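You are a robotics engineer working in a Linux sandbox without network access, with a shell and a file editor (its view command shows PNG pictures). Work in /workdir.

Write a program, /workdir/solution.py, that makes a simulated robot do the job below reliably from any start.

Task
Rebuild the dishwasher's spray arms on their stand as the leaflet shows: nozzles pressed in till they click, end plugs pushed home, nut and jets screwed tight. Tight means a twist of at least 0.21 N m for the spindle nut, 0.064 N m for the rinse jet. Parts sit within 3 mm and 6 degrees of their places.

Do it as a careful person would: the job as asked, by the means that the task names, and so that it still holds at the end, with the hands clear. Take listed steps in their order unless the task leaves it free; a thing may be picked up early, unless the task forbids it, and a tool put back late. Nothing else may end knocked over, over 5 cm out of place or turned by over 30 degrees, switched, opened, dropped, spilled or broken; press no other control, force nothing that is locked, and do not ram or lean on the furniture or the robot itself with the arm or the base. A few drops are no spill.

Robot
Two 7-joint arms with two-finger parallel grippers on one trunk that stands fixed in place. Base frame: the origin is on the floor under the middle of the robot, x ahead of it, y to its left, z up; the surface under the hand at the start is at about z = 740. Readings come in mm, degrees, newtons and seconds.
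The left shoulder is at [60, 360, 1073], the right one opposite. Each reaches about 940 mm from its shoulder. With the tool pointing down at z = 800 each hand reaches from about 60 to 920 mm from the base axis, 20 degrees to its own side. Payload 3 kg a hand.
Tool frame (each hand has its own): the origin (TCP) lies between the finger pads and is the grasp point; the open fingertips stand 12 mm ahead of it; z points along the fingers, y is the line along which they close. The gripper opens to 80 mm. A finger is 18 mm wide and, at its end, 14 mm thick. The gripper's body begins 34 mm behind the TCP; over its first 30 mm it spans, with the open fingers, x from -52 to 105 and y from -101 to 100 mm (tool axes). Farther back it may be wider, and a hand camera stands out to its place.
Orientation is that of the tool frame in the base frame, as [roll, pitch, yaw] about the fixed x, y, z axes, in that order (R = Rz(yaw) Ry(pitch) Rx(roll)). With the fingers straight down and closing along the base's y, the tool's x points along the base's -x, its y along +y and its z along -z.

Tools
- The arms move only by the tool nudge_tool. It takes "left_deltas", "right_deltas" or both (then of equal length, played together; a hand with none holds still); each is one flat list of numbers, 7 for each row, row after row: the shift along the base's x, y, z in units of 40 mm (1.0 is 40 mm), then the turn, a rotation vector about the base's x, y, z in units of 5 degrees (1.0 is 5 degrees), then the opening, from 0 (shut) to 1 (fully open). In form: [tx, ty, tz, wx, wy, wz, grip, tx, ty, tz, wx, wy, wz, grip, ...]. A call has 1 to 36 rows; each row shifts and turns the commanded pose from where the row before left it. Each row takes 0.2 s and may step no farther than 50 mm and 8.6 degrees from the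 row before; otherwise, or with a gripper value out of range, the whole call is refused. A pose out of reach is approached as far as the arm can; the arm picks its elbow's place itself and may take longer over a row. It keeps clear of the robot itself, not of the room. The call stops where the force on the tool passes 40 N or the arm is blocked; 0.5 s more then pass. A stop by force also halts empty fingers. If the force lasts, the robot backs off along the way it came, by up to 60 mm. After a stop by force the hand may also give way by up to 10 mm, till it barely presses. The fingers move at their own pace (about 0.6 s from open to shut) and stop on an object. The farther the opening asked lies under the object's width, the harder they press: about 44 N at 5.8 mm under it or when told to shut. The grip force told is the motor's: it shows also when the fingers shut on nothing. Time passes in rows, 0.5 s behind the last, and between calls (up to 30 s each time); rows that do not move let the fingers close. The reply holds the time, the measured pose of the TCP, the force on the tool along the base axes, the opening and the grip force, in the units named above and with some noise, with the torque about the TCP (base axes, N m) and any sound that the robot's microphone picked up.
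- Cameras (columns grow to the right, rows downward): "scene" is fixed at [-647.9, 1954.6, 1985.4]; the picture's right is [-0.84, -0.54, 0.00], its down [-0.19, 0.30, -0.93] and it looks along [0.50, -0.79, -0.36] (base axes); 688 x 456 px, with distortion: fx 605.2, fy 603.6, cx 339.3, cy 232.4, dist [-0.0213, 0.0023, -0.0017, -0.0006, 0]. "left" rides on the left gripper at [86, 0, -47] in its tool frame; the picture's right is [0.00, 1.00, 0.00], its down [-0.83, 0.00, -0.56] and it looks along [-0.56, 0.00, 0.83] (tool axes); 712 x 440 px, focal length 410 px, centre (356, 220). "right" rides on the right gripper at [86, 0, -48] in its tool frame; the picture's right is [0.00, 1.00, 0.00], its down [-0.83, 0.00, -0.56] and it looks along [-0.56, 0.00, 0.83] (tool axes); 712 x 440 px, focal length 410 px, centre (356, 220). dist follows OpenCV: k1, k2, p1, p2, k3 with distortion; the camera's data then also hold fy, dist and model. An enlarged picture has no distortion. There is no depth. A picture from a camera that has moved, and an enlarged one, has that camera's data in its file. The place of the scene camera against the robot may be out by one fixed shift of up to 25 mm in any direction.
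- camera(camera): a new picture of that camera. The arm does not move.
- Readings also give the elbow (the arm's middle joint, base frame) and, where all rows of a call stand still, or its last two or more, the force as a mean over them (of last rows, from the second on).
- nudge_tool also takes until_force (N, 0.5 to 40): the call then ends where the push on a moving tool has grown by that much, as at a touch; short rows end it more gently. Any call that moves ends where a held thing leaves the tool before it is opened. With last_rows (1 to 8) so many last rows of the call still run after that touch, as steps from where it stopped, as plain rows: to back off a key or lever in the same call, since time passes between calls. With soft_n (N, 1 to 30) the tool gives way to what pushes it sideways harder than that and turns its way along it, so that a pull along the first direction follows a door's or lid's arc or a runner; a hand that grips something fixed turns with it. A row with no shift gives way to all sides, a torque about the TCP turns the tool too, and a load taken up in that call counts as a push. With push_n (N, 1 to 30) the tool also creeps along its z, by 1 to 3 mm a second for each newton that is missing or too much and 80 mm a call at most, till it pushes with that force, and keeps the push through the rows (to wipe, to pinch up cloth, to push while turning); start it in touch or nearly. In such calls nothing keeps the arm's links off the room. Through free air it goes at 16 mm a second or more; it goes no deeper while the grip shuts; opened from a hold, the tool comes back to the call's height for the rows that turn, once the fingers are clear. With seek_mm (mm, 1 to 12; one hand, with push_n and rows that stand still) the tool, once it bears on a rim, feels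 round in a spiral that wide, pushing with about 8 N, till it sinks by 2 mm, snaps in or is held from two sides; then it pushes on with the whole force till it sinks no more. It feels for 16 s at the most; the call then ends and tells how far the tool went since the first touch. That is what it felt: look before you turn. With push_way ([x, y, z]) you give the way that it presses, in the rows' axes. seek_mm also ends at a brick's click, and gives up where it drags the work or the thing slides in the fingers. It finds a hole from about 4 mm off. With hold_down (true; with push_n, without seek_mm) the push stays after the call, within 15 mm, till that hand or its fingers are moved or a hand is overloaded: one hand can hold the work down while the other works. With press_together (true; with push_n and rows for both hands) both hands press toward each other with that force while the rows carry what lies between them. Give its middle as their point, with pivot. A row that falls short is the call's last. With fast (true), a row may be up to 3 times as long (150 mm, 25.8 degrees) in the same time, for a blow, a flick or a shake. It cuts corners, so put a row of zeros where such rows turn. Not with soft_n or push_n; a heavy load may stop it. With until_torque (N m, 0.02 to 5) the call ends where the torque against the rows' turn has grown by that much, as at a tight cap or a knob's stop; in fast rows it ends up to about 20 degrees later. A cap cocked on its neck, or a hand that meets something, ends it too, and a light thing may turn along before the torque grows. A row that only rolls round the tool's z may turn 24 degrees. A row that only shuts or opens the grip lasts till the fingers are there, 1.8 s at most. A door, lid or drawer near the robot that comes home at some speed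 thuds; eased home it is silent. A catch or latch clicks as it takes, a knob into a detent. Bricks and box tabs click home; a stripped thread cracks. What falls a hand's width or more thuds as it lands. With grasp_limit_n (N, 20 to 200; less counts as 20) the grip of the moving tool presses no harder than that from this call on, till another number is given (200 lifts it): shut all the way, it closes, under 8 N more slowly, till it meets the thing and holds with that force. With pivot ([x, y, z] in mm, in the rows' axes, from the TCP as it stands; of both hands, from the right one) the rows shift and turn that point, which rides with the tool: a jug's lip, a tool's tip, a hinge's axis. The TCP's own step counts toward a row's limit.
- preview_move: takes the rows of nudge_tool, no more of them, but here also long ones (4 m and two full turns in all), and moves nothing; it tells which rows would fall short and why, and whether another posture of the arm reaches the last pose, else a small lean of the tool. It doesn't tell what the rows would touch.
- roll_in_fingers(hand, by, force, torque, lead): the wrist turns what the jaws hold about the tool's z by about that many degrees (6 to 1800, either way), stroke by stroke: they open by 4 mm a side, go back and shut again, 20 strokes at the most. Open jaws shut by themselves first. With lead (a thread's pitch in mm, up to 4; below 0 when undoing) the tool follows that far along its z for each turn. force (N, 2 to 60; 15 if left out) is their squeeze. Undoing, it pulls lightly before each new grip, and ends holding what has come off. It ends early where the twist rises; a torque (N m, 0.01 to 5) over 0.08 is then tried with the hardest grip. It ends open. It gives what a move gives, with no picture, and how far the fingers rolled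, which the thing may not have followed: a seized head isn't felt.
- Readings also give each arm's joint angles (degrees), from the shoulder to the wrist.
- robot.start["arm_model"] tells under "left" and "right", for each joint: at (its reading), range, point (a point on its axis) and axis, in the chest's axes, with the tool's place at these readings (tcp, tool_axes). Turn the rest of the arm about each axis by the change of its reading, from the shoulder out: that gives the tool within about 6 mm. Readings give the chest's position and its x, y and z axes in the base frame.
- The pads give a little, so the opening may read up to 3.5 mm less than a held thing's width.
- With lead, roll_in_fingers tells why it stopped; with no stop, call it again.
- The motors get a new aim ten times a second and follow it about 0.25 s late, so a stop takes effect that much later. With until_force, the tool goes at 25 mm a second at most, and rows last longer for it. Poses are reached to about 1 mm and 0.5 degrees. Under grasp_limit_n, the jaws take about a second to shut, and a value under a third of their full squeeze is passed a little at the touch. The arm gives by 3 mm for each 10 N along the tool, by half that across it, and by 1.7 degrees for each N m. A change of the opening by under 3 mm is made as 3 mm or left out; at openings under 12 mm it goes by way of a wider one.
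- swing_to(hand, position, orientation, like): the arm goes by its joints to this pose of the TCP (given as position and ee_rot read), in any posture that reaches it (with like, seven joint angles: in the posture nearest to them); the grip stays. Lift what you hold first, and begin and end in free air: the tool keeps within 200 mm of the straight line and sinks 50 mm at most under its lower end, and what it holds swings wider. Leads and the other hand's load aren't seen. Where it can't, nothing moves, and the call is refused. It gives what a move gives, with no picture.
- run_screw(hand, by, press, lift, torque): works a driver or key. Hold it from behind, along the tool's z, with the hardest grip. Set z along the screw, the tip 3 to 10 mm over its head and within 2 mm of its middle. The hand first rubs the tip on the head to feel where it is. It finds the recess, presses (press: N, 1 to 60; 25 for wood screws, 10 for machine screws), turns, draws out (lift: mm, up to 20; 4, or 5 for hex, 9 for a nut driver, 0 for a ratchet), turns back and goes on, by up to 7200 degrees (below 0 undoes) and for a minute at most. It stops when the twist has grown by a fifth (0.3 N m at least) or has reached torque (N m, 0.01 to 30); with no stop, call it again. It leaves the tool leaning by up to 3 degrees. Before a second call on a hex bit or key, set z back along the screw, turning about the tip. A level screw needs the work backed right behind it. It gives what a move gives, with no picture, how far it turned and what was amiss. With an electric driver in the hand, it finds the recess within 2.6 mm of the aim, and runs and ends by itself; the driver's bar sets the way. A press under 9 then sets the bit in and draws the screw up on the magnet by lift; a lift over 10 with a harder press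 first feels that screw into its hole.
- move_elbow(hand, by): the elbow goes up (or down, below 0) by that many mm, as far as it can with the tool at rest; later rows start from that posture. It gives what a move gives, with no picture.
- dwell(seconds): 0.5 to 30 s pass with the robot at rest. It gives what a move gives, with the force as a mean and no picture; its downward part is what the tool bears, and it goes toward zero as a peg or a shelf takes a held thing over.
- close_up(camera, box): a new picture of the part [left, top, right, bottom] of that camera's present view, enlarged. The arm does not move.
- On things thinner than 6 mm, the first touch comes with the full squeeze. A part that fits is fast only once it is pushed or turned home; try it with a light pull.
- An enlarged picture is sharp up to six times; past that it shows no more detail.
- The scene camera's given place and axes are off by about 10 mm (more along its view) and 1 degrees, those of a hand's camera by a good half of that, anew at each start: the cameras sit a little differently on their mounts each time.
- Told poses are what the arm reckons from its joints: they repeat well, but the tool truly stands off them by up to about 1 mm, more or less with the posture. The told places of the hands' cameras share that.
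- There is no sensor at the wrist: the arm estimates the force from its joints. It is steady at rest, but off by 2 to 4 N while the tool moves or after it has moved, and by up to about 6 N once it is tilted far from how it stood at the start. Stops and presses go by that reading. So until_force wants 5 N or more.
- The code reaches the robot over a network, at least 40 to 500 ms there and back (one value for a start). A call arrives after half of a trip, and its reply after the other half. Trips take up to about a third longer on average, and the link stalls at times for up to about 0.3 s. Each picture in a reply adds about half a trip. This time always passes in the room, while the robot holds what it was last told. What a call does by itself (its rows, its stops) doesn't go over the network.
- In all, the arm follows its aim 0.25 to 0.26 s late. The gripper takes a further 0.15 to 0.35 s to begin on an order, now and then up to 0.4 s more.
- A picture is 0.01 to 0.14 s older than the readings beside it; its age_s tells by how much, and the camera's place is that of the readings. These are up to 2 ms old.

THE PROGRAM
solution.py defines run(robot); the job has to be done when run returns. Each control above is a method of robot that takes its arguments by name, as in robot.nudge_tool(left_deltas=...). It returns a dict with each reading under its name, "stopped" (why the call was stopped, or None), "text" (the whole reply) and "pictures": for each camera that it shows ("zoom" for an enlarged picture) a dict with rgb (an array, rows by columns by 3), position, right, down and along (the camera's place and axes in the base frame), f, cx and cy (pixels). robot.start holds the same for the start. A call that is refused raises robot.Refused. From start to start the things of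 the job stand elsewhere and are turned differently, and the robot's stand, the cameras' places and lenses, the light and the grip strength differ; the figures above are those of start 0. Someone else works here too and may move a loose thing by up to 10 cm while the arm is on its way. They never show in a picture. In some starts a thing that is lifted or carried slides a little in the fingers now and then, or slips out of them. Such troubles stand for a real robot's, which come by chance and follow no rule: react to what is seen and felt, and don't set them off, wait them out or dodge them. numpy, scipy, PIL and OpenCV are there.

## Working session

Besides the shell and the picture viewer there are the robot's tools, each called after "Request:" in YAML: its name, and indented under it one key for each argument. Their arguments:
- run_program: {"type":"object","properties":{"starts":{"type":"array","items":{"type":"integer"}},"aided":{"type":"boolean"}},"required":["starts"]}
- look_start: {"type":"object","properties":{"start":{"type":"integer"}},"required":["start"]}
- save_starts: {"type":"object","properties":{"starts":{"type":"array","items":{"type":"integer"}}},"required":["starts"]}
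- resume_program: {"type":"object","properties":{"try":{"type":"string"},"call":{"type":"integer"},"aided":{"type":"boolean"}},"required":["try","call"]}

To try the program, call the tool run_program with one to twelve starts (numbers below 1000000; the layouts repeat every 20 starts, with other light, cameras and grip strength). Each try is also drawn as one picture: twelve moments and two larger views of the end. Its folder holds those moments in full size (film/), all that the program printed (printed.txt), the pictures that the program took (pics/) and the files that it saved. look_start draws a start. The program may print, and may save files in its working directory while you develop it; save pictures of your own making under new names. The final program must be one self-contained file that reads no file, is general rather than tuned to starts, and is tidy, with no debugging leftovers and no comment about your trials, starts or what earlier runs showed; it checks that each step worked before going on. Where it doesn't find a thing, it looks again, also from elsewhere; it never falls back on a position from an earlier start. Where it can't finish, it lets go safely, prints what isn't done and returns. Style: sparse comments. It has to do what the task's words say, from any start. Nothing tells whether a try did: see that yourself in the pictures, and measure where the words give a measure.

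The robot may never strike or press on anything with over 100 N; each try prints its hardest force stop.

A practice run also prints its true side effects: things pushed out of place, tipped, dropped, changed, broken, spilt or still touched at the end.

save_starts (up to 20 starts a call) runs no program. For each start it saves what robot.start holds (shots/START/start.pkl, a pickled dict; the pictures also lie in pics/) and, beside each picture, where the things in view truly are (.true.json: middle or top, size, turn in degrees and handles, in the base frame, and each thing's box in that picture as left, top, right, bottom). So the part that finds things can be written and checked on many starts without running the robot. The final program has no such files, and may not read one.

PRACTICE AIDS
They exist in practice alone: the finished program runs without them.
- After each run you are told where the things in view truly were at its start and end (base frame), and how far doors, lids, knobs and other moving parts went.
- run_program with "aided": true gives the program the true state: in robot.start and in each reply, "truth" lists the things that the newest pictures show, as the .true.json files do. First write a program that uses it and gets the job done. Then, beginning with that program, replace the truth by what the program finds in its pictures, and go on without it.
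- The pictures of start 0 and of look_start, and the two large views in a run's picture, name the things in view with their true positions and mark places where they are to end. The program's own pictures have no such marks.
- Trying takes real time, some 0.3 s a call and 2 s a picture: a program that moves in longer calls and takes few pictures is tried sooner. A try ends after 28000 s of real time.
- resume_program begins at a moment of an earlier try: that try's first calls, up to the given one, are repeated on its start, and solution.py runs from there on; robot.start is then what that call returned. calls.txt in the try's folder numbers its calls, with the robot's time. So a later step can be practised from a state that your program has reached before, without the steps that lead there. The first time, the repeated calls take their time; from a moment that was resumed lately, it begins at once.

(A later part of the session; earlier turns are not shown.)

```bash
cd /workdir; cat src/d_arm.py src/e_site.py
```

```text
# ---------------------------------------------------------------- the arms

class Trouble(Exception):
    """A step didn't go as planned."""


def stance(yaw, pitch=0.0):
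    """Tool axes: fingers down, the camera behind; a positive pitch raises the camera."""
    return rz(yaw) @ ry(pitch) @ DOWN


def lean_and_yaw(R):
    lean = swing(-EZ, R[:, 2])
    return turn_of(lean), heading((lean.T @ R @ DOWN)[:, 0])


def straight(a, b, step, step_angle=7.5):
    gap = a.gap(b)
    n = max(1, int(np.ceil(max(norm(gap[:3]) / step, norm(gap[3:]) / step_angle))))
    return [a.toward(b, (k + 1) / n) for k in range(n)]


class Arm:
    def __init__(self, robot, side):
        self.robot, self.side, self.sign = robot, side, 1 if side == 'left' else -1
        model, chest = robot.start['arm_model'][side], vec(*robot.start['chest position'])
        self.rest, self.limits = vec(*model['at']), np.array(model['range'], float)
        self.pivots, self.axes = np.array(model['point']) + chest, unit(model['axis'])
        self.opening, self.mount, self.cast = 80.0, MOUNT, None
        self.load, self.came_from, self.clicked = None, None, False
        self.home = Pose((330, self.sign * 700, 1100), stance(self.sign * 30))
        self.note(robot.start)
        self.rest_pose = self.aim = self.pose

    def note(self, reply):
        self.clicked |= bool(re.search(r'heard:.*(snap|click)', reply.get('text', '')))
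        angles = reply[self.side + '_ee_rot']
        self.pose = Pose(reply[self.side + '_position'], Rotation.from_euler('xyz', angles, degrees=True).as_matrix())
        self.width = reply[self.side + '_width']
        self.force = vec(*reply[self.side + '_wrist_force'])
        self.joints = vec(*reply[self.side + '_joint angles'])
        return reply

    @property
    def parked(self):
        return norm(self.pose.p - self.home.p) < 10

    def bearing(self, p):
        return heading(p - self.pivots[0])

    def solve(self, poses):
        """Joint angles for the poses, and the room that is left to the limits (degrees; below 0: out of reach)."""
        goal_p, goal_R = np.array([t.p for t in poses]), np.array([t.R for t in poses])
        q = np.tile(self.rest, (len(poses), 1))
        swivel = np.array([self.bearing(p) for p in goal_p]) - self.bearing(self.rest_pose.p)
        yaws = np.array([lean_and_yaw(R)[1] for R in goal_R]) - lean_and_yaw(self.rest_pose.R)[1]
        q[:, 0] += swivel * np.sign(self.axes[0, 2])
        q[:, 6] += (yaws - swivel) * np.sign(self.axes[6, 2])
        middle = self.limits[6].mean()
        for _ in range(30):
            R, p, axes, pivots = np.tile(np.eye(3), (len(q), 1, 1)), np.zeros((len(q), 3)), [], []
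            for axis, pivot, dq in zip(self.axes, self.pivots, (q - self.rest).T):
                axes.append(R @ axis)
                pivots.append(R @ pivot + p)
                R = R @ turn(np.outer(dq, axis))
                p = pivots[-1] - R @ pivot
            p, R = R @ self.rest_pose.p + p, R @ self.rest_pose.R
            miss = np.c_[(goal_p - p) / 300, np.radians(turn_of(goal_R @ R.transpose(0, 2, 1)))]
            J = np.stack([np.c_[np.cross(a, p - c) / 300, a] for a, c in zip(axes, pivots)], 2)
            dq = np.degrees(np.einsum('nij,ni->nj', J, np.linalg.solve(
                J @ J.transpose(0, 2, 1) + 0.002 * np.eye(6), miss[..., None])[..., 0]))
            q += dq / np.maximum(1, np.abs(dq).max(1, keepdims=True) / 15)
        q[:, 6] = middle + wrap(q[:, 6] - middle)
        room = np.minimum(q - self.limits[:, 0], self.limits[:, 1] - q).min(1)
        # Keep away from a stretched elbow, from a wrist that would flip, and from the other hand's resting place.
        room = np.min([room, q[:, 3] - 33, 84 - np.abs(q[:, 4]), q[:, 5] * np.cos(np.radians(q[:, 4])) + 1], 0)
        apart = np.linalg.norm(goal_p[:, :2] - self.home.p[:2] * (1, -1), axis=1) > 340
        return q, np.where(apart & (np.linalg.norm(miss, axis=1) < 0.004), room, -99)

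    def glide(self, a, b, step=40.0):
        """Poses from a to b. The tool passes through upright, and turns the way round that the last joint allows."""
        (lean_a, yaw_a), (lean_b, yaw_b) = lean_and_yaw(a.R), lean_and_yaw(b.R)
        q = self.solve([a, b])[0]
        last = self.joints[6] if norm(a.gap(self.pose)[3:]) < 5 and norm(a.p[:2] - self.pose.p[:2]) < 60 else q[0, 6]
        needed = (q[1, 6] - last) * np.sign(self.axes[6, 2]) + self.bearing(b.p) - self.bearing(a.p)
        spin = needed + wrap(yaw_b - yaw_a - needed)
        middle = (lean_a + lean_b) / 2 * (norm(lean_a - lean_b) < 25)
        tilt = 2 * max(norm(lean_a - middle), norm(lean_b - middle))
        n = 2 * int(np.ceil(max(norm(b.p - a.p) / step, (abs(spin) + 0.6 * tilt) / 7.5, np.hypot(spin, tilt) / 7, 1) / 2))
        return [Pose(a.p + t * (b.p - a.p), turn(middle + abs(2 * t - 1) * ((lean_a, lean_b)[int(t > 0.5)] - middle)) @ stance(yaw_a + t * spin))
                for t in (np.arange(n) + 1) / n]

    def rows(self, poses):
        gaps = [a.gap(b) for a, b in zip([self.aim] + poses, poses)]
        return [float(x) for g in gaps for x in (*g[:3] / 40, *g[3:] / 5, self.opening / 80)]

    def can(self, poses):
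        reply = self.robot.preview_move(**{self.side + '_deltas': self.rows(poses)})
        return self.side + ' hand would fall short' not in reply

    def play(self, poses, **options):
        """Runs through the poses, one for each row. Gives the reason if it was stopped."""
        for k in range(0, len(poses), 36):
            part = poses[k:k + 36]
            stopped = self.note(self.robot.nudge_tool(**{self.side + '_deltas': self.rows(part)}, **options))['stopped']
            self.aim = self.pose if stopped else part[-1]
            if stopped:
                return stopped

    def fly(self, poses, settle=2):
        """A move through free air; the aim is kept in step with where the tool gets to."""
        stopped = self.play(poses + poses[-1:] * settle)
        gap = self.aim.gap(self.pose)
        astray = max(norm(gap[:3]) / 2, norm(gap[3:]))
        self.aim = self.aim.toward(self.pose, 1.0 if astray > 1 else 0.4)
        if stopped or astray > 5:
            raise Trouble(f'the {self.side} arm did not get through ({stopped or "out of reach"})')

    def move(self, goal, step=30.0, within=np.inf):
        self.fly(straight(self.aim, goal, step))
        self.close_in(goal, within)

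    def close_in(self, goal, within):
        for _ in range(3):
            gap = self.pose.gap(goal)
            if max(norm(gap[:3]), norm(gap[3:])) < within:
                break
            self.fly([self.aim.nudged(gap)])

    def press(self, shift, force, step):
        """Moves straight by that shift, or till a touch. Gives whether it touched."""
        return bool(self.play(straight(self.aim, self.aim.shifted(shift), step), until_force=force))

    def feel(self, way):
        """Feels round for the hole that the held part has missed."""
        self.play([self.aim] * 4, push_n=9, push_way=[float(x) for x in way], seek_mm=3)
        self.aim = self.pose

    def ease(self):
        """Stops pushing."""
        self.play([self.pose] * 2)

    def back_off(self, shift):
        self.play(straight(self.aim, self.pose.shifted(shift), 8))
        self.aim = self.pose

    def twist(self, by, torque, lead):
        """Turns the part between the fingers on its thread. Gives the twist that was reached, if one ended it."""
        text = self.note(self.robot.roll_in_fingers(hand=self.side, by=by, force=15, torque=torque, lead=lead))['text']
        self.aim, self.opening = self.pose, self.width
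        slipped = re.search(r'at about ([\d.]+) N m', text)
        return torque if 'rose to the torque' in text else float(slipped[1]) if slipped else 0.0

    def unwind(self):
        """Brings a high arm back to its usual posture if it has drifted into another."""
        goal = Pose((480, self.sign * 380, 1050), stance(0))
        usual = self.solve([self.pose, goal])[0]
        if np.abs(self.joints - usual[0]).max() > 50 or self.joints[5] < 2:
            self.note(self.robot.swing_to(hand=self.side, position=goal.p.tolist(), orientation=[180, 0, 180], like=usual[1].tolist()))
            self.aim = self.pose

    def set_jaws(self, opening, **options):
        self.opening = float(np.clip(opening, 0, 80))
        self.play([self.aim] * 2, **options)

    def check_hold(self):
        if self.width < 6:
            raise Trouble(f'the {self.load[0].name} slipped out')

    def outline(self, load=None):
        """Points on the hand and on what it holds, in the tool's frame."""
        load = load or self.load
        return np.vstack([HAND[::3], finger_points(max(self.width, self.opening))] + ([load[1](load[0].shape.cloud)] if load else []))

    def blockers(self, tool):
        return [(finger_shape(self.width), tool)] + ([(self.load[0].shape, tool @ self.load[1])] if self.load else [])

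    def would_see(self, tool, points, bodies):
        """The share of the points that the camera would show with the tool in that pose."""
        return Sight(tool @ self.mount, self.blockers(tool)).shows(points, bodies).mean()

    def look(self, points=None):
        """A picture from the hand's camera; with points, an enlarged one of them."""
        camera, box = self.pose @ self.mount, None
        if points is not None:
            q = camera.inv()(points)
            uv = np.clip(vec(356, 220) + 410 * q[:, :2] / np.maximum(q[:, 2:], 10), 0, (712, 440))
            half = vec(356, 220) * np.clip(np.max((np.ptp(uv, axis=0) + 12) / (712, 440)), 1 / 6, 1)
            middle = np.clip((uv.min(0) + uv.max(0)) / 2, half, (712, 440) - half)
            box = [int(x) for x in (*middle - half, *middle + half)] if half[0] < 320 else None
        if box:
            picture = self.robot.close_up(camera=self.side, box=box)['pictures']['zoom']
        else:
            picture = self.robot.camera(camera=self.side)['pictures'][self.side]
        axes = Rotation.from_matrix(np.column_stack([picture[k] for k in ('right', 'down', 'along')])).as_matrix()
        tool = Pose(self.pose.p, axes @ MOUNT.R.T)
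        return View(picture, tool, self.mount, self.blockers(tool), self.cast)
# ---------------------------------------------------------------- what stands where

BENCH = (vec(180, -760), vec(1140, 760))
FLOORS = (TABLE + BOARD_TOP, TABLE, TABLE + PLATE_TOP)
SURE = 0.42
STOCK = dict(stand=1, board=2, leaflet=1, blue=4, red=2, plug=2, ring=1, jet=2, wash=1, rinse=1, coupling=1, bush=1, nut=1)


class Thing:
    """One thing on the bench. Once it is fitted, its pose is kept relative to its host."""

    def __init__(self, kind):
        self.kind, self.shape, self.name = kind, kind.shape, kind.name
        self.host = self.local = None
        self.lost, self.held, self.snags = True, False, 0

    @property
    def pose(self):
        return self.host.pose @ self.local if self.host else self.local

    @property
    def middle(self):
        return self.pose(self.shape.middle)

    @property
    def present(self):
        return not (self.lost or self.held) and (not self.host or self.host.present)

    def place(self, pose):
        self.local, self.lost = self.host.pose.inv() @ pose if self.host else pose, False

    def attach(self, host):
        pose, self.host = self.pose, host
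        self.place(pose)

    def lose(self):
        self.attach(None)
        self.lost, self.held = True, False

    def rides_on(self, other):
        return self.host is not None and (self.host is other or self.host.rides_on(other))


class Terrain:
    """A height map in millimetre cells. What clears it can also be lowered and lifted straight."""

    def __init__(self, bodies):
        self.size = (BENCH[1] - BENCH[0]).astype(int)
        self.maps = {0: np.full(self.size, TABLE, np.float32)}
        for shape, pose in bodies:
            cloud = pose(shape.cloud)
            (i0, j0), (i1, j1) = self.cells(cloud.min(0) - 2), self.cells(cloud.max(0) + 2)
            xy = np.mgrid[i0:i1 + 1, j0:j1 + 1].reshape(2, -1).T + BENCH[0]
            patch = self.maps[0][i0:i1 + 1, j0:j1 + 1]
            patch[:] = np.maximum(patch, shape.heights(pose, xy).reshape(patch.shape))

    def cells(self, points):
        return np.clip((points[..., :2] - BENCH[0] + 0.5).astype(int), 0, self.size - 1)

    def height(self, points, margin=0):
        if margin not in self.maps:
            disc = cv2.getStructuringElement(cv2.MORPH_ELLIPSE if margin < 12 else cv2.MORPH_RECT, (2 * margin + 1,) * 2)
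            self.maps[margin] = cv2.dilate(self.maps[0], disc)
        cells = self.cells(points)
        return self.maps[margin][cells[..., 0], cells[..., 1]]

    def headroom(self, points, margin):
        """For each set of points, the least height over whatever stands within the margin."""
        return (points[..., 2] - self.height(points, margin)).min(-1)

    def level_with(self, points, floor):
        return np.abs(self.height(points, 2) - floor) < 1.5


class Site:
    def __init__(self):
        self.things = [Thing(KINDS[name]) for name, count in STOCK.items() for _ in range(count)]

    def all(self, kind):
        return [t for t in self.things if t.kind is kind]

    def bodies(self, but=None):
        return [(t.shape, t.pose) for t in self.things if t is not but and t.present]

    def terrain(self, but=None):
        return Terrain(self.bodies(but))

    def settle(self, views, thing, pose, spread=4.0):
        """Sharpens a guess of a resting thing. Gives its pose and how well the pictures bear it out."""
        kind, level = thing.kind, abs(pose.R[2, 2]) > 0.99
        riders = [t for t in self.things if t.host is thing and t.kind.stem and not t.held]
        shape = Group(thing.shape, [(t.shape, t.local) for t in riders]) if riders else thing.shape
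        others = [t for t in self.things if t is not thing and t not in riders and (t.present or t.rides_on(thing))]
        blockers = [(t.shape, pose @ thing.pose.inv() @ t.pose if t.rides_on(thing) else t.pose) for t in others]
        views = [v for v in views if v.shows(pose(shape.cloud[::5]), blockers).mean() > (0.02 if thing.host else 0.15)]
        if not views:
            return pose, None
        spun = not level or kind.order < 24
        grain = float(np.clip(spread / 3, 1.0, shape.radius / 8))
        spin = spun * min(30, np.degrees(spread / shape.radius) + 4 * (kind.shape is RINSE_ARM))

        def match(guess):
            seen, merit = fit(views, shape, guess, (2, 2, 0.2, 0, 0, spun * (2 if thing.host else 5)), 1.5, blockers)
            colour = tint(views, kind, seen, blockers)
            return seen, merit * min(1.0, colour / 0.5 if thing.lost else 1.0 if thing.host else 0.6 + colour)

        def search(yaw):
            return match(home_in(views, shape, pose.spun(yaw, shape.middle), (spread, spread, 0), grain, spin, blockers))

        best = search(0) if thing.lost else max(match(pose), search(0), key=lambda found: found[1])
        if best[1] < 0.6 and not (level or thing.host) and spread > shape.radius / 2:
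            turned = max(map(search, range(45, 360, 45)), key=lambda found: found[1])
            best = turned if turned[1] > best[1] + 0.1 * (not thing.lost) else best
        return best

    def find(self, views, kind, usual=True, region=BENCH, least=SURE):
        """Looks for the lost things of a kind: where they are kept, or in any way that they can lie."""
        lost = [t for t in self.all(kind) if t.lost and not t.held]
        if not lost:
            return
        terrain, found = self.terrain(), []
        tall = [(shape, pose) for shape, pose in self.bodies() if shape is not BOARD]
        ways = list(itertools.product(kind.rests, FLOORS))
        if not kind.grips:
            ways = [(kind.rests[0], TABLE)]
        elif usual:
            ways = [(kind.rests[0], FLOORS[0])] + [(kind.rests[1], TABLE)] * (kind.shape is NOZZLE)
        for rest, floor in ways:
            if kind.stem and rest is kind.rests[0] and floor != FLOORS[0]:
                continue
            for guess in guesses(views, kind, rest, floor, region, len(lost) + 3, tall, terrain.level_with):
                pose, merit = self.settle(views, lost[0], guess, 4 if kind.grips else 12)
                if merit and merit > (0.6 if kind.shape is LEAFLET else least):
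                    found.append((merit, pose))
        for merit, pose in sorted(found, key=lambda f: -f[0]):
            middle = pose(kind.shape.middle)
            if lost and all(norm((t.middle - middle)[:2]) > kind.shape.radius for t in self.all(kind) if t.present):
                log('found', kind.name, ps(pose), round(merit, 2))
                thing = min(lost, key=lambda t: norm(t.middle - middle) if t.pose else np.inf)
                lost.remove(thing)
                if kind.shape is STAND and thing.pose and pose.R[:, 0] @ thing.pose.R[:, 0] < 0:
                    pose = pose @ Pose(R=rz(180))
                thing.place(pose)
```

```bash
cd /workdir; cat src/f_plan.py src/g_crew.py
```

```text
# ---------------------------------------------------------------- choosing grasps

PAD = 3.25
GAP, TIGHT = 3.0, 1.5
PITCH_STEP, YAW_STEP, STEEPEST = 7.5, 15, 52.5


def on_axis(p, R):
    """Whether a grasp lets the wrist turn the part about its own axis."""
    return (np.abs(p[..., :2]).max(-1) < 0.5) & (R[..., 2, 2] < -0.999)


class Grasps:
    """Tool poses in a part's frame, with their widths and a cost for how poorly they hold."""

    def __init__(self, kind):
        p, R, width, cost = [], [], [], []
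        for grip in kind.grips:
            u, v = (a.ravel() for a in np.meshgrid(*[np.linspace(-h, h, 13 if h else 1) for h in grip.half]))
            for tilt, flip in itertools.product(np.arange(0, 360, PITCH_STEP), (0, 180)):
                axes = ry(tilt) @ rz(flip)
                for side, back in itertools.product((0, -2.5, 2.5, -5, 5), np.arange(0, 10.6, 1.3)):
                    patch = (np.c_[u, 0 * u, v] @ axes)[:, ::2] + (side, back)
                    patch = patch[(np.abs(patch).max(1) < 8.2) & (np.abs(patch).sum(1) < 14)]
                    extent = norm(np.ptp(patch, axis=0)) if len(patch) else 0
                    if extent >= min(5.0, 1.6 * max(grip.half)):
                        tool = grip.frame @ Pose(axes @ vec(-side, 0, -back - PAD), axes)
                        p.append(tool.p), R.append(tool.R), width.append(grip.width)
                        cost.append(0.2 * max(0, 13 - extent) + 0.05 * norm(patch.mean(0)) + 0.03 * abs(side)
                                    + 0.02 * norm(grip.frame.p - kind.shape.middle) + grip.cost)
        self.p, self.R, self.width, self.cost = map(np.array, (p, R, width, cost))
        self.turns = np.array(kind.turns)
        if kind.shape in THREADS:
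            self.cost += 5 * ~on_axis(self.p, self.R)

    def from_above(self, pose):
        """For each turn of the part and each grasp, whether the jaws close level and point down."""
        up = pose.R[2] @ self.turns
        return (np.abs(up @ self.R[:, :, 1].T) < 0.125) & (up @ self.R[:, :, 2].T < -np.cos(np.radians(STEEPEST + 1)))


class Plan:
    """Which arm takes a thing how, and where the thing goes with that grasp."""

    def __init__(self, cost, arm=None, grasp=None, width=None, start=None, goal=None):
        self.cost, self.arm, self.grasp, self.width = cost, arm, grasp, width
        self.start, self.goal, self.gap = start, goal, GAP
        self.seat = self.lands = None


def yaw_and_pitch(R):
    yaw = np.arctan2(-R[..., 0, 1], R[..., 1, 1])
    return np.degrees(yaw), np.degrees(np.arctan2(-R[..., 0, 2] * np.cos(yaw) - R[..., 1, 2] * np.sin(yaw), -R[..., 2, 2]))


def placed(points, p, R):
    return np.einsum('nij,kj->nki', R.astype(np.float32), points.astype(np.float32), optimize=True) + p[:, None].astype(np.float32)


class Planner:
    def __init__(self, arms, site):
        self.arms, self.site, self.tables, self.sets, self.failures = arms, site, {}, {}, []

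    def grasps(self, kind):
        if kind not in self.sets:
            self.sets[kind] = Grasps(kind)
        return self.sets[kind]

    def strain(self, arm, point, R):
        """A cost for each of the tool axes R at a point: how near the arm comes to its limits, and how it has fared there."""
        key = arm.side, *np.round(point / 12)
        pitches = np.arange(-STEEPEST, STEEPEST + 1, PITCH_STEP)
        if key not in self.tables:
            stances = [stance(y, p) for y in range(0, 360, YAW_STEP) for p in pitches]
            room = arm.solve([Pose(point - 8 * S[:, 2] + 6 * EZ, S) for S in stances])[1].reshape(-1, len(pitches))
            self.tables[key] = np.where(room < 4, np.inf, 0.08 * np.maximum(0, 22 - room) + 0.002 * np.maximum(0, 60 - room))
        yaw, pitch = yaw_and_pitch(R)
        cost = self.tables[key][np.round(yaw / YAW_STEP).astype(int) % (360 // YAW_STEP),
                                np.clip(np.round((pitch + STEEPEST) / PITCH_STEP).astype(int), 0, len(pitches) - 1)]
        for which, where, (bad_yaw, bad_pitch), penalty in self.failures:
            if which is arm and norm(where - point) < 15:
                off = np.maximum(np.abs(wrap(yaw - bad_yaw)) / YAW_STEP, np.abs(pitch - bad_pitch) / PITCH_STEP)
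                cost = cost + np.where(off < 0.6, penalty, 0) + 1.5 * (off < 1.6)
        return cost

    def shun(self, arm, point, R, cost):
        """Notes a stance that didn't work, so that another is tried next."""
        self.failures.append((arm, point, yaw_and_pitch(R), cost))

    @staticmethod
    def crowding(terrain, p, R, width, gaps):
        """A cost for how near the hand comes to things, infinite where it would touch."""
        cost = np.zeros(len(p))
        tests = [(None, gap, int(gap != TIGHT), 1.0, np.inf) for gap in gaps] + [(HAND[::9], 0, 3, 2.0, np.inf), (HAND, 0, 3, 2.0, np.inf)]
        tests += [(None, gaps[-1], 2, 2.0, 0.5), (HAND, 0, 6, 5.0, 1.0), (HAND[::2], 0, 11, 9.0, 0.5)]
        for points, gap, margin, above, penalty in tests:
            for w in np.unique(width):
                cloud, todo = finger_points(w + 2 * gap) if points is None else points, (width == w) & (cost < np.inf)
                for k in np.array_split(np.flatnonzero(todo), 1 + todo.sum() * len(cloud) // 1000000):
                    cost[k[terrain.headroom(placed(cloud, p[k], R[k]), margin) < above]] += penalty
        return cost

    def options(self, kind, poses, terrain, gaps, allowed=True, staying=False):
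        """For each arm and grasp, the least cost of holding a thing in all the poses, and in which of its turns."""
        g = self.grasps(kind)
        turns, upright = g.turns, g.from_above(poses[0])
        s, k = np.nonzero(upright & allowed)
        R, point = poses[0].R @ turns[s] @ g.R[k], poses[0](kind.shape.middle)
        reach = {}
        for arm in self.arms:
            strain = np.max([self.strain(arm, pose(kind.shape.middle), R) for pose in poses], 0)
            away = np.abs(wrap(yaw_and_pitch(R)[0] - yaw_and_pitch(arm.pose.R)[0]))
            reach[arm] = strain + (0.004 if staying else 0.001) * away + 0.001 * max(0, -arm.sign * point[1])
        cost = np.where(np.min(list(reach.values()), 0) < np.inf, (yaw_and_pitch(R)[1] / 35) ** 2, np.inf)
        for pose in poses:
            ok = cost < np.inf
            p = pose(np.einsum('nij,nj->ni', turns[s[ok]], g.p[k[ok]]))
            cost[ok] += self.crowding(terrain, p, R[ok], g.width[k[ok]], gaps)
        best = {}
        for arm in self.arms:
            table = np.full(upright.shape, np.inf)
            table[s, k] = cost + reach[arm]
            best[arm] = table.min(0), table.argmin(0)
        return best

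    def pair(self, thing, picks, places, goal):
        g, plans = self.grasps(thing.kind), []
        for arm in self.arms:
            cost = g.cost + picks[arm][0] + places[arm][0]
            k = cost.argmin()
            start, end = (Pose(R=thing.kind.turns[o[arm][1][k]]) for o in (picks, places))
            plans.append(Plan(cost[k], arm, Pose(g.p[k], g.R[k]), g.width[k], thing.pose @ start, goal @ end))
        return min(plans, key=lambda plan: plan.cost)

    def poke(self, arm, point):
        """The best upright pose with the shut fingertips just over a point."""
        R = np.array([stance(yaw) for yaw in range(0, 360, YAW_STEP)])
        p = np.tile(point + 14.5 * EZ, (len(R), 1))
        away = np.abs(wrap(yaw_and_pitch(R)[0] - yaw_and_pitch(arm.pose.R)[0]))
        crowding = self.crowding(self.site.terrain(), p, R, np.zeros(len(R)), [0])
        k = np.argmin(self.strain(arm, point, R) + 0.004 * away + np.minimum(crowding, 20))
        return Pose(p[k], R[k])

    def spots(self, terrain, thing, count):
        """Free level places, the roomiest first. The bench is only known to go as far as the large things on it."""
        corner = vec(300, -520)
        xy = np.moveaxis(np.mgrid[corner[0]:780:5, corner[1]:520:5], 0, -1)
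        large = np.vstack([pose(shape.cloud)[:, :2] for shape, pose in self.site.bodies() if shape in (BOARD, STAND)])
        bench = np.zeros(xy.shape[:2], np.uint8)
        cv2.fillConvexPoly(bench, cv2.convexHull(np.round((large - corner)[:, ::-1] / 5).astype(np.int32)), 1)
        height, score = terrain.height(xy, 3), np.zeros(xy.shape[:2])
        for floor in FLOORS[:2]:
            level = cv2.distanceTransform(bench & terrain.level_with(xy, floor), cv2.DIST_L2, 3) * 5
            free = cv2.distanceTransform((height < floor + 1.5).astype(np.uint8), cv2.DIST_L2, 3) * 5
            score += (level > thing.shape.radius + 14) * (200 + np.minimum(free, 110) + np.minimum(level, 45))
        score -= 0.1 * np.linalg.norm(xy - thing.middle[:2], axis=-1) + 0.1 * np.abs(xy[..., 1])
        found = []
        while len(found) < count and score.max() > 0:
            i, j = np.unravel_index(score.argmax(), score.shape)
            found.append(vec(*xy[i, j], height[i, j]))
            cv2.circle(score, (int(j), int(i)), 22, 0, -1)
        return found

    def plan(self, thing, seats):
        """The best way to bring a thing to one of the seats, or else to lay it down so that there is one."""
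        kind, full, clear = thing.kind, self.site.terrain(), self.site.terrain(but=thing)
        for gap in (GAP, TIGHT):
            picks = self.options(kind, [thing.pose], full, [gap], staying=True)
            takes = np.min([cost for cost, _ in picks.values()], 0) < np.inf
            plans = []
            for seat, lenient in itertools.product(seats, (False, True) if kind.shape is NOZZLE else (True,)):
                plan = self.pair(thing, picks, self.options(kind, seat.stations(lenient), clear, [0, GAP], takes), seat.pose)
                plan.seat, plan.cost = seat, plan.cost + 1.5 * (lenient and kind.shape is NOZZLE)
                plans.append(plan)
            best = min(plans, key=lambda plan: plan.cost)
            if best.cost > 12 and takes.any() and not thing.host:
                best = min(best, self.relay(thing, seats, picks, clear), key=lambda plan: plan.cost)
            if best.cost < np.inf:
                roomy = full.headroom((best.start @ best.grasp)(finger_points(best.width + 14)), 2) > 1
                best.gap = 7.0 if roomy else gap
                return best
        raise Trouble(f'found no way to take the {thing.name}')

    def relay(self, thing, seats, picks, clear):
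        kind, plans = thing.kind, []
        ends = [self.options(kind, seat.stations(), clear, [0, GAP]) for seat in seats[:2]]
        ends = {arm: (np.min([e[arm][0] for e in ends], 0), ends[0][arm][1]) for arm in self.arms}
        fits = np.min([cost for cost, _ in ends.values()], 0) < np.inf
        g, spots = self.grasps(kind), self.spots(clear, thing, 4)
        for laid, rest in kind.lays:
            costs = g.cost + np.min([cost for cost, _ in picks.values()], 0) + np.where(g.from_above(laid).any(0), 0, np.inf)
            takes = costs <= min(np.sort(costs)[120], 99)
            period = 360 / kind.order if abs(rest.R[2, 2]) > 0.99 else 360
            tipped = abs(rest.R[2, 2] - thing.pose.R[2, 2]) > 0.3
            for spot, yaw in itertools.product(spots, np.arange(0, period, 30)) if takes.any() else ():
                there = Pose(spot, rz(yaw))
                first = self.pair(thing, picks, self.options(kind, [there @ laid], clear, [GAP], takes), there @ laid)
                if first.cost < np.inf:
                    then = self.pair(thing, self.options(kind, [there @ rest], clear, [GAP], fits), ends, Pose())
                    first.cost += 2 + min(then.cost, 60 if tipped else np.inf)
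                    first.lands = there @ rest
                    plans.append(first)
        return min(plans, key=lambda plan: plan.cost, default=Plan(np.inf))


class Seat:
    """Where a part belongs on its host, and how far before that it meets its hole or shaft."""

    def __init__(self, kind, host, at, lead, R=None):
        self.kind, self.host, self.at, self.lead = KINDS[kind], host, Pose(at, R), lead
        self.on_spindle = norm(self.at.p[:2]) < 1
        self.part, self.done = None, False

    @property
    def pose(self):
        pose = self.host.pose @ self.at
        if self.on_spindle:
            pose.p[:2] = (self.host.host or self.host).pose.p[:2]
        return pose

    @property
    def way(self):
        return self.pose.R[:, 2] if self.kind.shape is PLUG else -EZ

    @property
    def mouth(self):
        """The hole, or the spindle's top."""
        if self.on_spindle:
            return self.pose.p + self.lead * EZ
        return self.pose.p + self.way * 14 * (self.kind.shape is PLUG)

    @property
    def lean(self):
        return angle(self.part.pose.R[:, 2], self.pose.R[:, 2])

    def short(self, pose):
        """How far a part in that pose still has to go."""
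        return float((self.pose.p - pose.p) @ self.way)

    def stations(self, lenient=True):
        """The poses in which the hand has to have room. A nozzle can be let go short of its seat, and pressed after."""
        befores = {PLUG: (0, self.lead + 6), NOZZLE: (3 * lenient,)}.get(self.kind.shape, (0,))
        return [self.pose.shifted(-self.way * before) for before in befores]
# ---------------------------------------------------------------- moving about and looking

SURVEY = ((470, 380, 31), (660, 350, 18), (600, 100, -20), (620, 100, 8), (480, 110, 29))
FRINGES = ((400, 130, 40), (400, 420, 40), (560, 560, 30), (720, 480, 0), (720, 200, -10))


def around(point, size):
    return point + grid((size,) * 3, size)


def aloft(tool, points):
    """The tool pose, raised till its points would clear the stand wherever that has been moved to."""
    return tool.shifted(EZ * max(0, TABLE + SPINDLE_TOP + 15 - tool(points)[:, 2].min()))


class Crew:
    """The two arms and what they know of the bench."""

    def __init__(self, robot):
        self.robot, self.site = robot, Site()
        self.arms = [Arm(robot, 'right'), Arm(robot, 'left')]
        self.planner = Planner(self.arms, self.site)
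        self.stand = self.site.things[0]

    def route(self, arm, start, goal, load=None, margin=15):
        """Up, across and down, clear of everything known."""
        terrain, points = self.site.terrain(but=load and load[0]), arm.outline(load)
        way = [start] + arm.glide(start, goal)
        top = float(max(p.p[2] + margin - terrain.headroom(p(points), margin) for p in way))
        if norm((goal.p - start.p)[:2]) > 150:
            top = max(top, *(aloft(p, points).p[2] for p in way if p.p[2] < 1000), 0)
        over, above = (Pose((*p.p[:2], max(top, p.p[2])), p.R) for p in (start, goal))
        up, down = straight(start, over, 35) + [over], [above] + straight(above, goal, 30)
        return (up if top > start.p[2] else []) + arm.glide(over, above) + (down if top > goal.p[2] else [])

    def park(self, arm):
        if not arm.parked:
            arm.fly(self.route(arm, arm.aim, Pose((*arm.aim.p[:2], max(arm.aim.p[2], 940)), arm.aim.R)), settle=0)
            arm.fly(self.route(arm, arm.aim, arm.home), settle=0)

    def travel(self, arm, goal, margin=15):
        self.park(self.arms[arm is self.arms[0]])
        arm.fly(self.route(arm, arm.aim, goal, arm.load, margin))

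    def nearest_arm(self, point):
        return min(self.arms, key=lambda arm: norm(arm.pivots[0] - point) + 0.2 * norm(arm.pose.p - point))

    def gaze(self, arm, point, yaw, pitch, distance):
        """Takes a picture with the point in its middle, from the nearest stance that the arm can take."""
        changes = sorted(itertools.product(range(-120, 121, 30), range(0, -61, -10)), key=lambda c: abs(c[0]) / 10 - c[1])
        stances = [stance(arm.bearing(point) + yaw + more_yaw, pitch + more_pitch) for more_yaw, more_pitch in changes]
        poses = [Pose(point - R @ (MOUNT.p + distance * MOUNT.R[:, 2]), R) for R in stances]
        terrain = self.site.terrain()
        for pose, room in zip(poses, arm.solve(poses)[1]):
            if room > 8 and terrain.headroom(pose(arm.outline()), 15) > 12:
                self.travel(arm, pose)
                return arm.look()
        raise Trouble('found no place to look from')

    def scan(self, arm, places=SURVEY):
        views = []
        arm.opening = 80.0
        for x, y, pitch in places:
            self.travel(arm, Pose((x, arm.sign * y, 1060), stance(0, pitch)))
            views.append(arm.look())
        if arm.cast is None:
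            arm.cast = np.median([v.cast for v in views], 0)
        for view in views:
            view.cast = arm.cast
        return views

    def spot_stand(self, view):
        """The stand's pose as a camera sees it whose mount isn't known yet."""
        for guess in [self.stand.pose] * bool(self.stand.pose) + [None]:
            guess = guess or (guesses([view], self.stand.kind, Pose(), TABLE, BENCH, 1) or [Pose()])[0]
            pose = home_in([view], STAND, guess, (24, 24, 24), 4, 3)
            pose, merit = fit([view], STAND, pose, (3, 3, 3, 1, 1, 1), 1.5)
            if merit > 0.5:
                return pose

    def calibrate(self, arm, views):
        best = np.inf
        for _ in range(4):
            seen = next(filter(None, map(self.spot_stand, views[::-1])), None)
            if not seen:
                views = self.scan(arm)
                continue
            self.stand.place(Pose((*seen.p[:2], TABLE), rz(seen.yaw)))
            middle, views, poses = seen.p * (1, 1, 0) + EZ * (TABLE + 25), [], []
            for yaw, pitch, distance in ((0, -15, 270), (-65, 0, 250), (65, 0, 250), (0, 15, 290)):
                views.append(self.gaze(arm, middle, yaw, pitch, distance))
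                poses.append(self.spot_stand(views[-1]))
            if all(poses):
                mount, pose, scatter = find_mount(views, poses)
                log('mount', arm.side, MOUNT.gap(mount), ps(pose), scatter)
                if scatter < best:
                    best, arm.mount = scatter, mount
                    self.stand.place(pose)
                if scatter < 1.25:
                    break
        if best > 2:
            raise Trouble('could not see the stand well enough to trust the cameras')

    def survey(self):
        views = []
        for arm in self.arms:
            arm.move(Pose((*arm.aim.p[:2], 1060), arm.aim.R))
        for arm in self.arms:
            own = self.scan(arm)
            self.calibrate(arm, own)
            for view in own:
                view.camera = view.tool @ arm.mount
            views += own
        self.park(self.arms[1])
        self.refresh(views)

    def sight(self, thing, views, spread=4.0):
        """Checks a resting thing against pictures and notes its pose. Gives whether it is there (None: not in view)."""
        poses = [thing.pose] if thing.host else thing.kind.rockings(thing.pose)
        pose, merit = max((self.site.settle(views, thing, guess, spread) for guess in poses), key=lambda found: found[1] or 0)
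        log('sight', views[0].n, thing.name, thing.pose.gap(pose), merit and round(merit, 2))
        DRAW.append((views[0].n, thing.name, pose.p, pose.R))
        if merit is None:
            return None
        if merit > SURE:
            thing.place(pose)
        return bool(merit > SURE)

    def sight_mounted(self, thing, view):
        """Checks the stand, and the spray arms from there up to a fitted part. Gives whether the last in view is there."""
        below = self.sight_mounted(thing.host, view) if thing.host else None
        own = self.sight(thing, [view], 5) if thing.shape.radius > 50 else None
        return below if own is None else own

    def sight_near(self, view, point, but=None):
        for thing in self.site.things:
            if thing.present and thing is not but and not thing.host:
                if np.linalg.norm(thing.pose(thing.shape.cloud) - point, axis=1).min() < 70:
                    self.sight(thing, [view])

    def refresh(self, views, wanted=None, region=BENCH, least=SURE):
        """Brings what is known in line with new pictures. A wanted thing is looked for in any way that it can lie."""
        doubted = []
        for thing in self.site.things:
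            if thing.present and not thing.host and thing.shape is not LEAFLET:
                core = thing.pose(thing.kind.core)
                plain = [v for v in views if v.shows(core, self.site.bodies(but=thing)).mean() > 0.6]
                if plain and not self.sight(thing, plain):
                    doubted.append(thing)
        for thing in doubted:
            thing.lost = True
        for kind in map(KINDS.get, STOCK):
            sought = bool(wanted) and kind is wanted.kind
            self.site.find(views, kind, not wanted, region, least if sought or not wanted else 0.6)
        for thing in doubted:
            thing.lost = False

    def search(self, thing, views=()):
        """Looks for a lost thing: round its last place from several sides, then all over the bench."""
        views = list(views)
        if thing.pose:
            last, reach = thing.middle, 130 + thing.shape.radius
            last[2] = min(last[2], FLOORS[0])
            region = np.maximum(last[:2] - reach, BENCH[0]), np.minimum(last[:2] + reach, BENCH[1])
            arm = next((arm for arm in self.arms if arm.load), None) or self.nearest_arm(last)
            arm.opening = 0.0 if arm.load else 80.0
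            for yaw in (0, 60, -60):
                views.append(self.gaze(arm, last, yaw, 15, 350))
                self.refresh(views, thing, region, SURE + 0.12)
                if not thing.lost:
                    return
        if not any(arm.load for arm in self.arms):
            for places, least in ((SURVEY, SURE + 0.1), (FRINGES, SURE + 0.1), (SURVEY, SURE)):
                self.refresh([view for arm in self.arms for view in self.scan(arm, places)], thing, least=least)
                if not thing.lost:
                    return
        raise Trouble(f'could not find the {thing.name}')
```

```bash
cd /workdir; sed -n 1,290p src/h_job.py
```

```text
# ---------------------------------------------------------------- taking and laying down

class Handler(Crew):
    def hover(self, tool, height):
        """A pose over a tool pose from which the camera sees its place well."""
        yaw, pitch = yaw_and_pitch(tool.R)
        camera = tool.R @ MOUNT.p
        height = max(height, 0.55 * norm(camera[:2]) - camera[2])
        return tool.shifted(EZ * height + rz(yaw) @ EX * 30 * max(0, np.sin(np.radians(pitch))))

    def vantage(self, arm, start, points, share=1.0, bodies=()):
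        """The nearest pose to start from which the camera sees that share of the points."""
        terrain, inward = self.site.terrain(), unit(arm.pivots[0] - start.p)
        shifts = grid((120, 120, 20), 20, rz(yaw_and_pitch(start.R)[0])) + 20 * EZ
        poses = [start.shifted(s) for s in sorted(shifts, key=lambda s: norm(s) - 0.2 * s @ inward)]
        for pose in poses:
            if arm.would_see(pose, points, bodies) >= share and terrain.headroom(pose(arm.outline()), 15) > 10:
                if arm.solve([pose])[1][0] > 4:
                    return pose
        return start.shifted(20 * EZ)

    def feasible(self, plan, thing):
        arm, pick, place = plan.arm, plan.start @ plan.grasp, plan.goal @ plan.grasp
        there = self.route(arm, arm.aim, self.hover(pick, 45)) + [pick]
        on = self.route(arm, pick, self.hover(place, 60), (thing, plan.grasp.inv())) + [place]
        on += arm.glide(self.hover(place, 60), Pose(place.p + 130 * EZ, stance(yaw_and_pitch(place.R)[0])))
        for path, tool, pose in ((there, pick, plan.start), (there + on, place, plan.goal)):
            step = 1 + len(path) // 30
            if not arm.can([p for k, p in enumerate(path) if k % step == 0 or p in (pick, place)]):
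                self.planner.shun(arm, pose(thing.shape.middle), tool.R, np.inf)
                return False
        return True

    def plan(self, thing, seats):
        for _ in range(12):
            plan = self.planner.plan(thing, seats)
            log('plan', thing.name, plan.arm.side, round(plan.cost, 1), 'final' if plan.seat else 'RELAY', thing.pose.p, np.round(yaw_and_pitch((plan.start @ plan.grasp).R)), plan.goal.p, np.round(yaw_and_pitch((plan.goal @ plan.grasp).R)), plan.grasp.p, plan.width, plan.gap)
            self.park(self.arms[plan.arm is self.arms[0]])
            if self.feasible(plan, thing):
                return plan
        raise Trouble(f'the {thing.name} is out of reach')

    def find_under(self, arm, thing):
        """Measures a thing from just above it. Gives whether it is where it was; if not, it is searched for."""
        wide = arm.look()
        if thing.host:
            bearer, there = self.stand, self.sight_mounted(thing, wide)
        else:
            self.sight_near(wide, thing.middle, but=thing)
            bearer, there = thing, self.sight(thing, [wide], 8)
            if there and thing.shape.radius < 50:
                self.sight(thing, [arm.look(around(thing.middle, thing.shape.radius))], 2)
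        if not there:
            bearer.lose()
            self.search(bearer, [wide])
        return there

    def approach(self, thing, seats):
        """Brings a hand over the thing, and looks till the plan suits what is there."""
        plan = self.plan(thing, seats)
        for _ in range(5):
            arm, before, over = plan.arm, thing.pose, self.hover(plan.start @ plan.grasp, 45)
            arm.opening = min(plan.width + 30, 80)
            if thing.shape.radius < 50 and not thing.host:
                over = self.vantage(arm, over, thing.pose(thing.kind.core), 0.8, self.site.bodies(but=thing))
            self.travel(arm, over)
            if self.find_under(arm, thing) and angle(before.R[2], thing.pose.R[2]) < 5:
                plan.start = thing.pose @ before.inv() @ plan.start
                tool, terrain = plan.start @ plan.grasp, self.site.terrain()
                for plan.gap in (plan.gap, GAP, TIGHT):
                    if self.planner.crowding(terrain, tool.p[None], tool.R[None], np.array([plan.width]), [plan.gap])[0] < np.inf:
                        return plan
            plan = self.plan(thing, seats)
        raise Trouble(f'found no free grasp on the {thing.name}')

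    def grip(self, thing, plan):
        arm, tool = plan.arm, plan.start @ plan.grasp
        arm.opening = plan.width + 2 * plan.gap
        self.travel(arm, tool.shifted(EZ * 24), margin=3)
        arm.close_in(tool.shifted(EZ * 24), 0.6)
        blocked = arm.press(tool.p - arm.pose.p, 9, 4)
        if not blocked:
            arm.move(tool, within=0.5)
            arm.set_jaws(0)
        log('grip', thing.name, arm.width, plan.width, tool.gap(arm.pose))
        if blocked or not -3.8 - 3 * (not plan.seat) < arm.width - plan.width < 1.4:
            self.planner.shun(arm, plan.start(thing.shape.middle), tool.R, 1.0)
            raise Trouble(f'the fingers did not close on the {thing.name}')
        held, planned = arm.pose.inv() @ plan.start, plan.grasp.inv()
        arm.load, thing.held = (thing, Pose((held.p[0], planned.p[1], held.p[2]), planned.R)), True
        arm.came_from = tool

    def check_load(self, arm):
        """Measures where the part sits in the fingers: it may have slid down, and a long one may have tipped."""
        (thing, held), shape = arm.load, arm.load[0].shape
        arm.check_hold()
        view = arm.look(around((arm.pose @ held)(shape.middle), shape.radius + 3))
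        view.blockers.pop()
        bodies, tool, long = self.site.bodies(), view.tool, shape.radius > 50
        # The distance from the camera is hard to see, so a part is only shifted across the line of sight.
        sight, across = unit((tool @ held)(shape.middle) - view.camera.p), tool.R[:, 1]
        axes = np.column_stack([np.cross(across, sight), across, sight])

        def measure(guess, doubt):
            pose, merit = fit([view], shape, guess, (0.4, 0.4, 0.3 * long, 0, long, 0), 1.5, bodies, axes)
            log('   hyp', held.gap(tool.inv() @ pose), round(merit, 2))
            return merit - doubt, pose

        def slid(tilt):
            guess = tool @ Pose(EZ * PAD, ry(tilt)) @ held.shifted(-EZ * PAD)
            return home_in([view], shape, guess.shifted(-8 * EZ), (6 * long, 0, 9), 1.5, 0, bodies, rz(yaw_and_pitch(tool.R)[0]))

        found = [measure(tool @ held, 0)]
        if found[0][0] < 0.6:
            found += [measure(slid(tilt), 0.12) for tilt in (range(-10, 11, 2) if long else [0])]
        merit, seen = max(found, key=lambda f: f[0])
        log('load', view.n, thing.name, held.gap(view.tool.inv() @ seen), round(merit, 2), arm.width)
        DRAW.append((view.n, thing.name, seen.p, seen.R))
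        if merit > SURE:
            arm.load = thing, tool.inv() @ seen

    def let_go(self, arm, pose):
        thing = arm.load[0]
        arm.set_jaws(arm.width + 7)
        thing.held, arm.load = False, None
        thing.place(pose)
        arm.back_off(EZ * 25)

    def lay(self, arm, tool, lands):
        self.travel(arm, self.hover(tool, 30))
        arm.move(tool.shifted(EZ * 10))
        arm.press(EZ * -18, 5, 1.2)
        log('laid', tool.gap(arm.pose), arm.force)
        arm.move(arm.pose.shifted(EZ * 0.5))
        self.let_go(arm, lands)

    def rise(self, arm):
        if arm.pose.p[2] < 940:
            arm.back_off(EZ * (940 - arm.pose.p[2]))
        arm.unwind()

    def recover(self, arm):
        """After trouble: brings the hand up, and lays a held part back where it came from."""
        if arm.parked and not arm.load:
            return
        arm.ease()
        if arm.load and arm.load[0].host:
            self.let_go(arm, arm.pose @ arm.load[1])
        elif arm.load and arm.width < 6:
            thing, arm.load = arm.load[0], None
            thing.place(arm.pose)
            thing.lose()
        elif not arm.load and arm.opening == 0:
            arm.set_jaws(arm.width + 8)
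        self.rise(arm)
        if arm.load:
            self.lay(arm, arm.came_from, arm.load[0].pose)
            self.rise(arm)

    def topple(self, thing):
        """Tips a spray arm that lies on its side back onto its underside, with the shut fingertips against its hub."""
        arm, hub = self.nearest_arm(thing.middle), thing.shape.hulls[1]

        def stroke(tool_yaw):
            way = unit(-thing.pose.R[:, 2] * (1, 1, 0))
            face = thing.pose(EZ * hub[:, 2].max())
            tip = vec(*face[:2], thing.pose(hub)[:, 2].max() - 8)
            start = Pose(tip + 12 * EZ - way * 15, stance(heading(way) + tool_yaw))
            return start, start.shifted(way * 27)

        terrain = self.site.terrain(but=thing)
        free = [yaw for yaw in (0, 180) if arm.solve(stroke(yaw))[1].min() > 4
                and min(terrain.headroom(pose(np.vstack([HAND, finger_points(0)])), 2) for pose in stroke(yaw)) > 1]
        if not free:
            raise Trouble(f'found no way to turn the {thing.name} over')
        arm.opening = 40.0
        self.travel(arm, self.hover(stroke(free[0])[0], 60))
        if self.sight(thing, [arm.look()], 8):
            start, end = stroke(free[0])
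            arm.opening = 0.0
            arm.move(start.shifted(EZ * 20), within=0.7)
            if not arm.press(EZ * -20, 7, 3):
                arm.press(end.p - start.p, 12, 3)
            arm.back_off(EZ * 60)
        thing.lose()


# ---------------------------------------------------------------- the job

HOME = 2.2


class Job(Handler):
    def __init__(self, robot):
        super().__init__(robot)
        stand = self.stand
        self.wash, rinse = (next(t for t in self.site.things if t.shape is s) for s in (WASH_ARM, RINSE_ARM))
        wash = self.wash
        self.steps = [[Seat('bush', stand, (0, 0, 30), 77)], [Seat('wash', stand, (0, 0, 34), 73)],
                      *[[Seat(colour, wash, (x, 0, 18), 7) for x in xs] for colour, xs in WASH_HOLES.items()],
                      [Seat('plug', wash, (k * 159, 0, 9), 16, ry(-90 * k)) for k in (-1, 1)],
                      [Seat('coupling', wash, (0, 0, 18), 55)], [Seat('rinse', wash, (0, 0, 38), 35, rz(90))],
                      [Seat('ring', stand, (0, 0, 88), 19)], [Seat('nut', stand, (0, 0, 96), 11)],
                      [Seat('jet', rinse, (x, 0, 12), 6) for x in RINSE_HOLES]]

    def find_stand(self, views=()):
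        self.stand.lose()
        self.search(self.stand, views)

    def arrive(self, arm, tool):
        """Comes down to a pose by the stand once that is seen from above. Gives whether it was still there."""
        self.travel(arm, aloft(tool, arm.outline()))
        view = arm.look()
        if self.sight(self.stand, [view], 5) is False:
            self.find_stand([view])
            return False
        self.travel(arm, tool)
        return True

    def aim_at(self, arm, seat):
        """Measures the seat from where the hand is. Gives whether it is there."""
        wide = arm.look()
        on_stand = self.sight(self.stand, [wide], 5)
        if seat.host is not self.stand:
            on_stand = self.sight(seat.host, [wide], 5) or (seat.on_spindle and on_stand)
        if not on_stand:
            return False
        close, bearer = arm.look(around(seat.mouth, 14)), self.stand if seat.on_spindle else seat.host
        pose, merit = fit([close], bearer.shape, bearer.pose, (1, 1, 0.1, 0, 0, 0), 1.2, self.site.bodies(but=bearer))
        log('mouth', close.n, bearer.name, bearer.pose.gap(pose), round(merit, 2))
        DRAW.append((close.n, bearer.name, pose.p, pose.R))
        if merit > 0.35:
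            bearer.place(pose)
        return merit > 0.35

    def drive(self, arm, seat):
        """Moves the held part home from just before its hole or shaft. Gives whether it got there."""
        shape, way = seat.kind.shape, seat.way

        def short():
            return seat.short(arm.pose @ arm.load[1])

        def advance(to, force, step):
            # The arm gives more along the tool than across it, so a firm push with a slanting tool has to lean.
            share = arm.pose.R[:, 2] @ way
            lean = 0.3 * share * (arm.pose.R[:, 2] - share * way) * (force > 10)
            touched = arm.press((way + lean) * (short() - to), force, step)
            log('advance', to, force, touched, round(short(), 1), arm.force, arm.clicked)
            arm.check_hold()
            return touched

        # The fingertips may meet the host before the part is home.
        spare = self.site.terrain().headroom(arm.pose.shifted(way * short())(finger_points(arm.width)), 0)
        arm.clicked = False
        for attempt in range(4):
            if shape is NOZZLE:
                advance(1, 8, 1.2)
                advance(-9, 24, 1.5)
                if arm.clicked or short() < 4.5:
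                    return True
            elif shape is PLUG:
                advance(1, 6, 1.2)
                touched = short() < 5 and advance(-10, 11, 1.0)
                if short() < 2.5:
                    return touched or short() > -8.5
            elif shape in THREADS:
                touched = advance(-3, 6, 1.0)
                if shape is NUT or short() < 4.6:
                    return touched or short() > -1.5
            else:
                if short() < seat.lead - 5 or not advance(seat.lead - 6, 7, 1.2):
                    if short() < 16 or not advance(14, 7, 3):
                        advance(-5, 7, 1.5)
                if short() < 1.8 - min(spare, 0):
                    return short() > -4
            arm.ease()
            if attempt and shape in (COUPLING, RINSE_ARM) and short() < 12:
                part = arm.pose @ arm.load[1]
                arm.move(Pose(part.p + 2 * EZ, rz(3.0 * attempt * (-1) ** attempt) @ part.R) @ arm.load[1].inv())
            arm.feel(way)
        return False

    def insert(self, thing, plan):
        arm, seat = plan.arm, plan.seat
        turned = seat.pose.inv() @ plan.goal

        def tool(before):
            return (seat.pose @ turned @ arm.load[1].inv()).shifted(-seat.way * before)

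        for _ in range(3):
```

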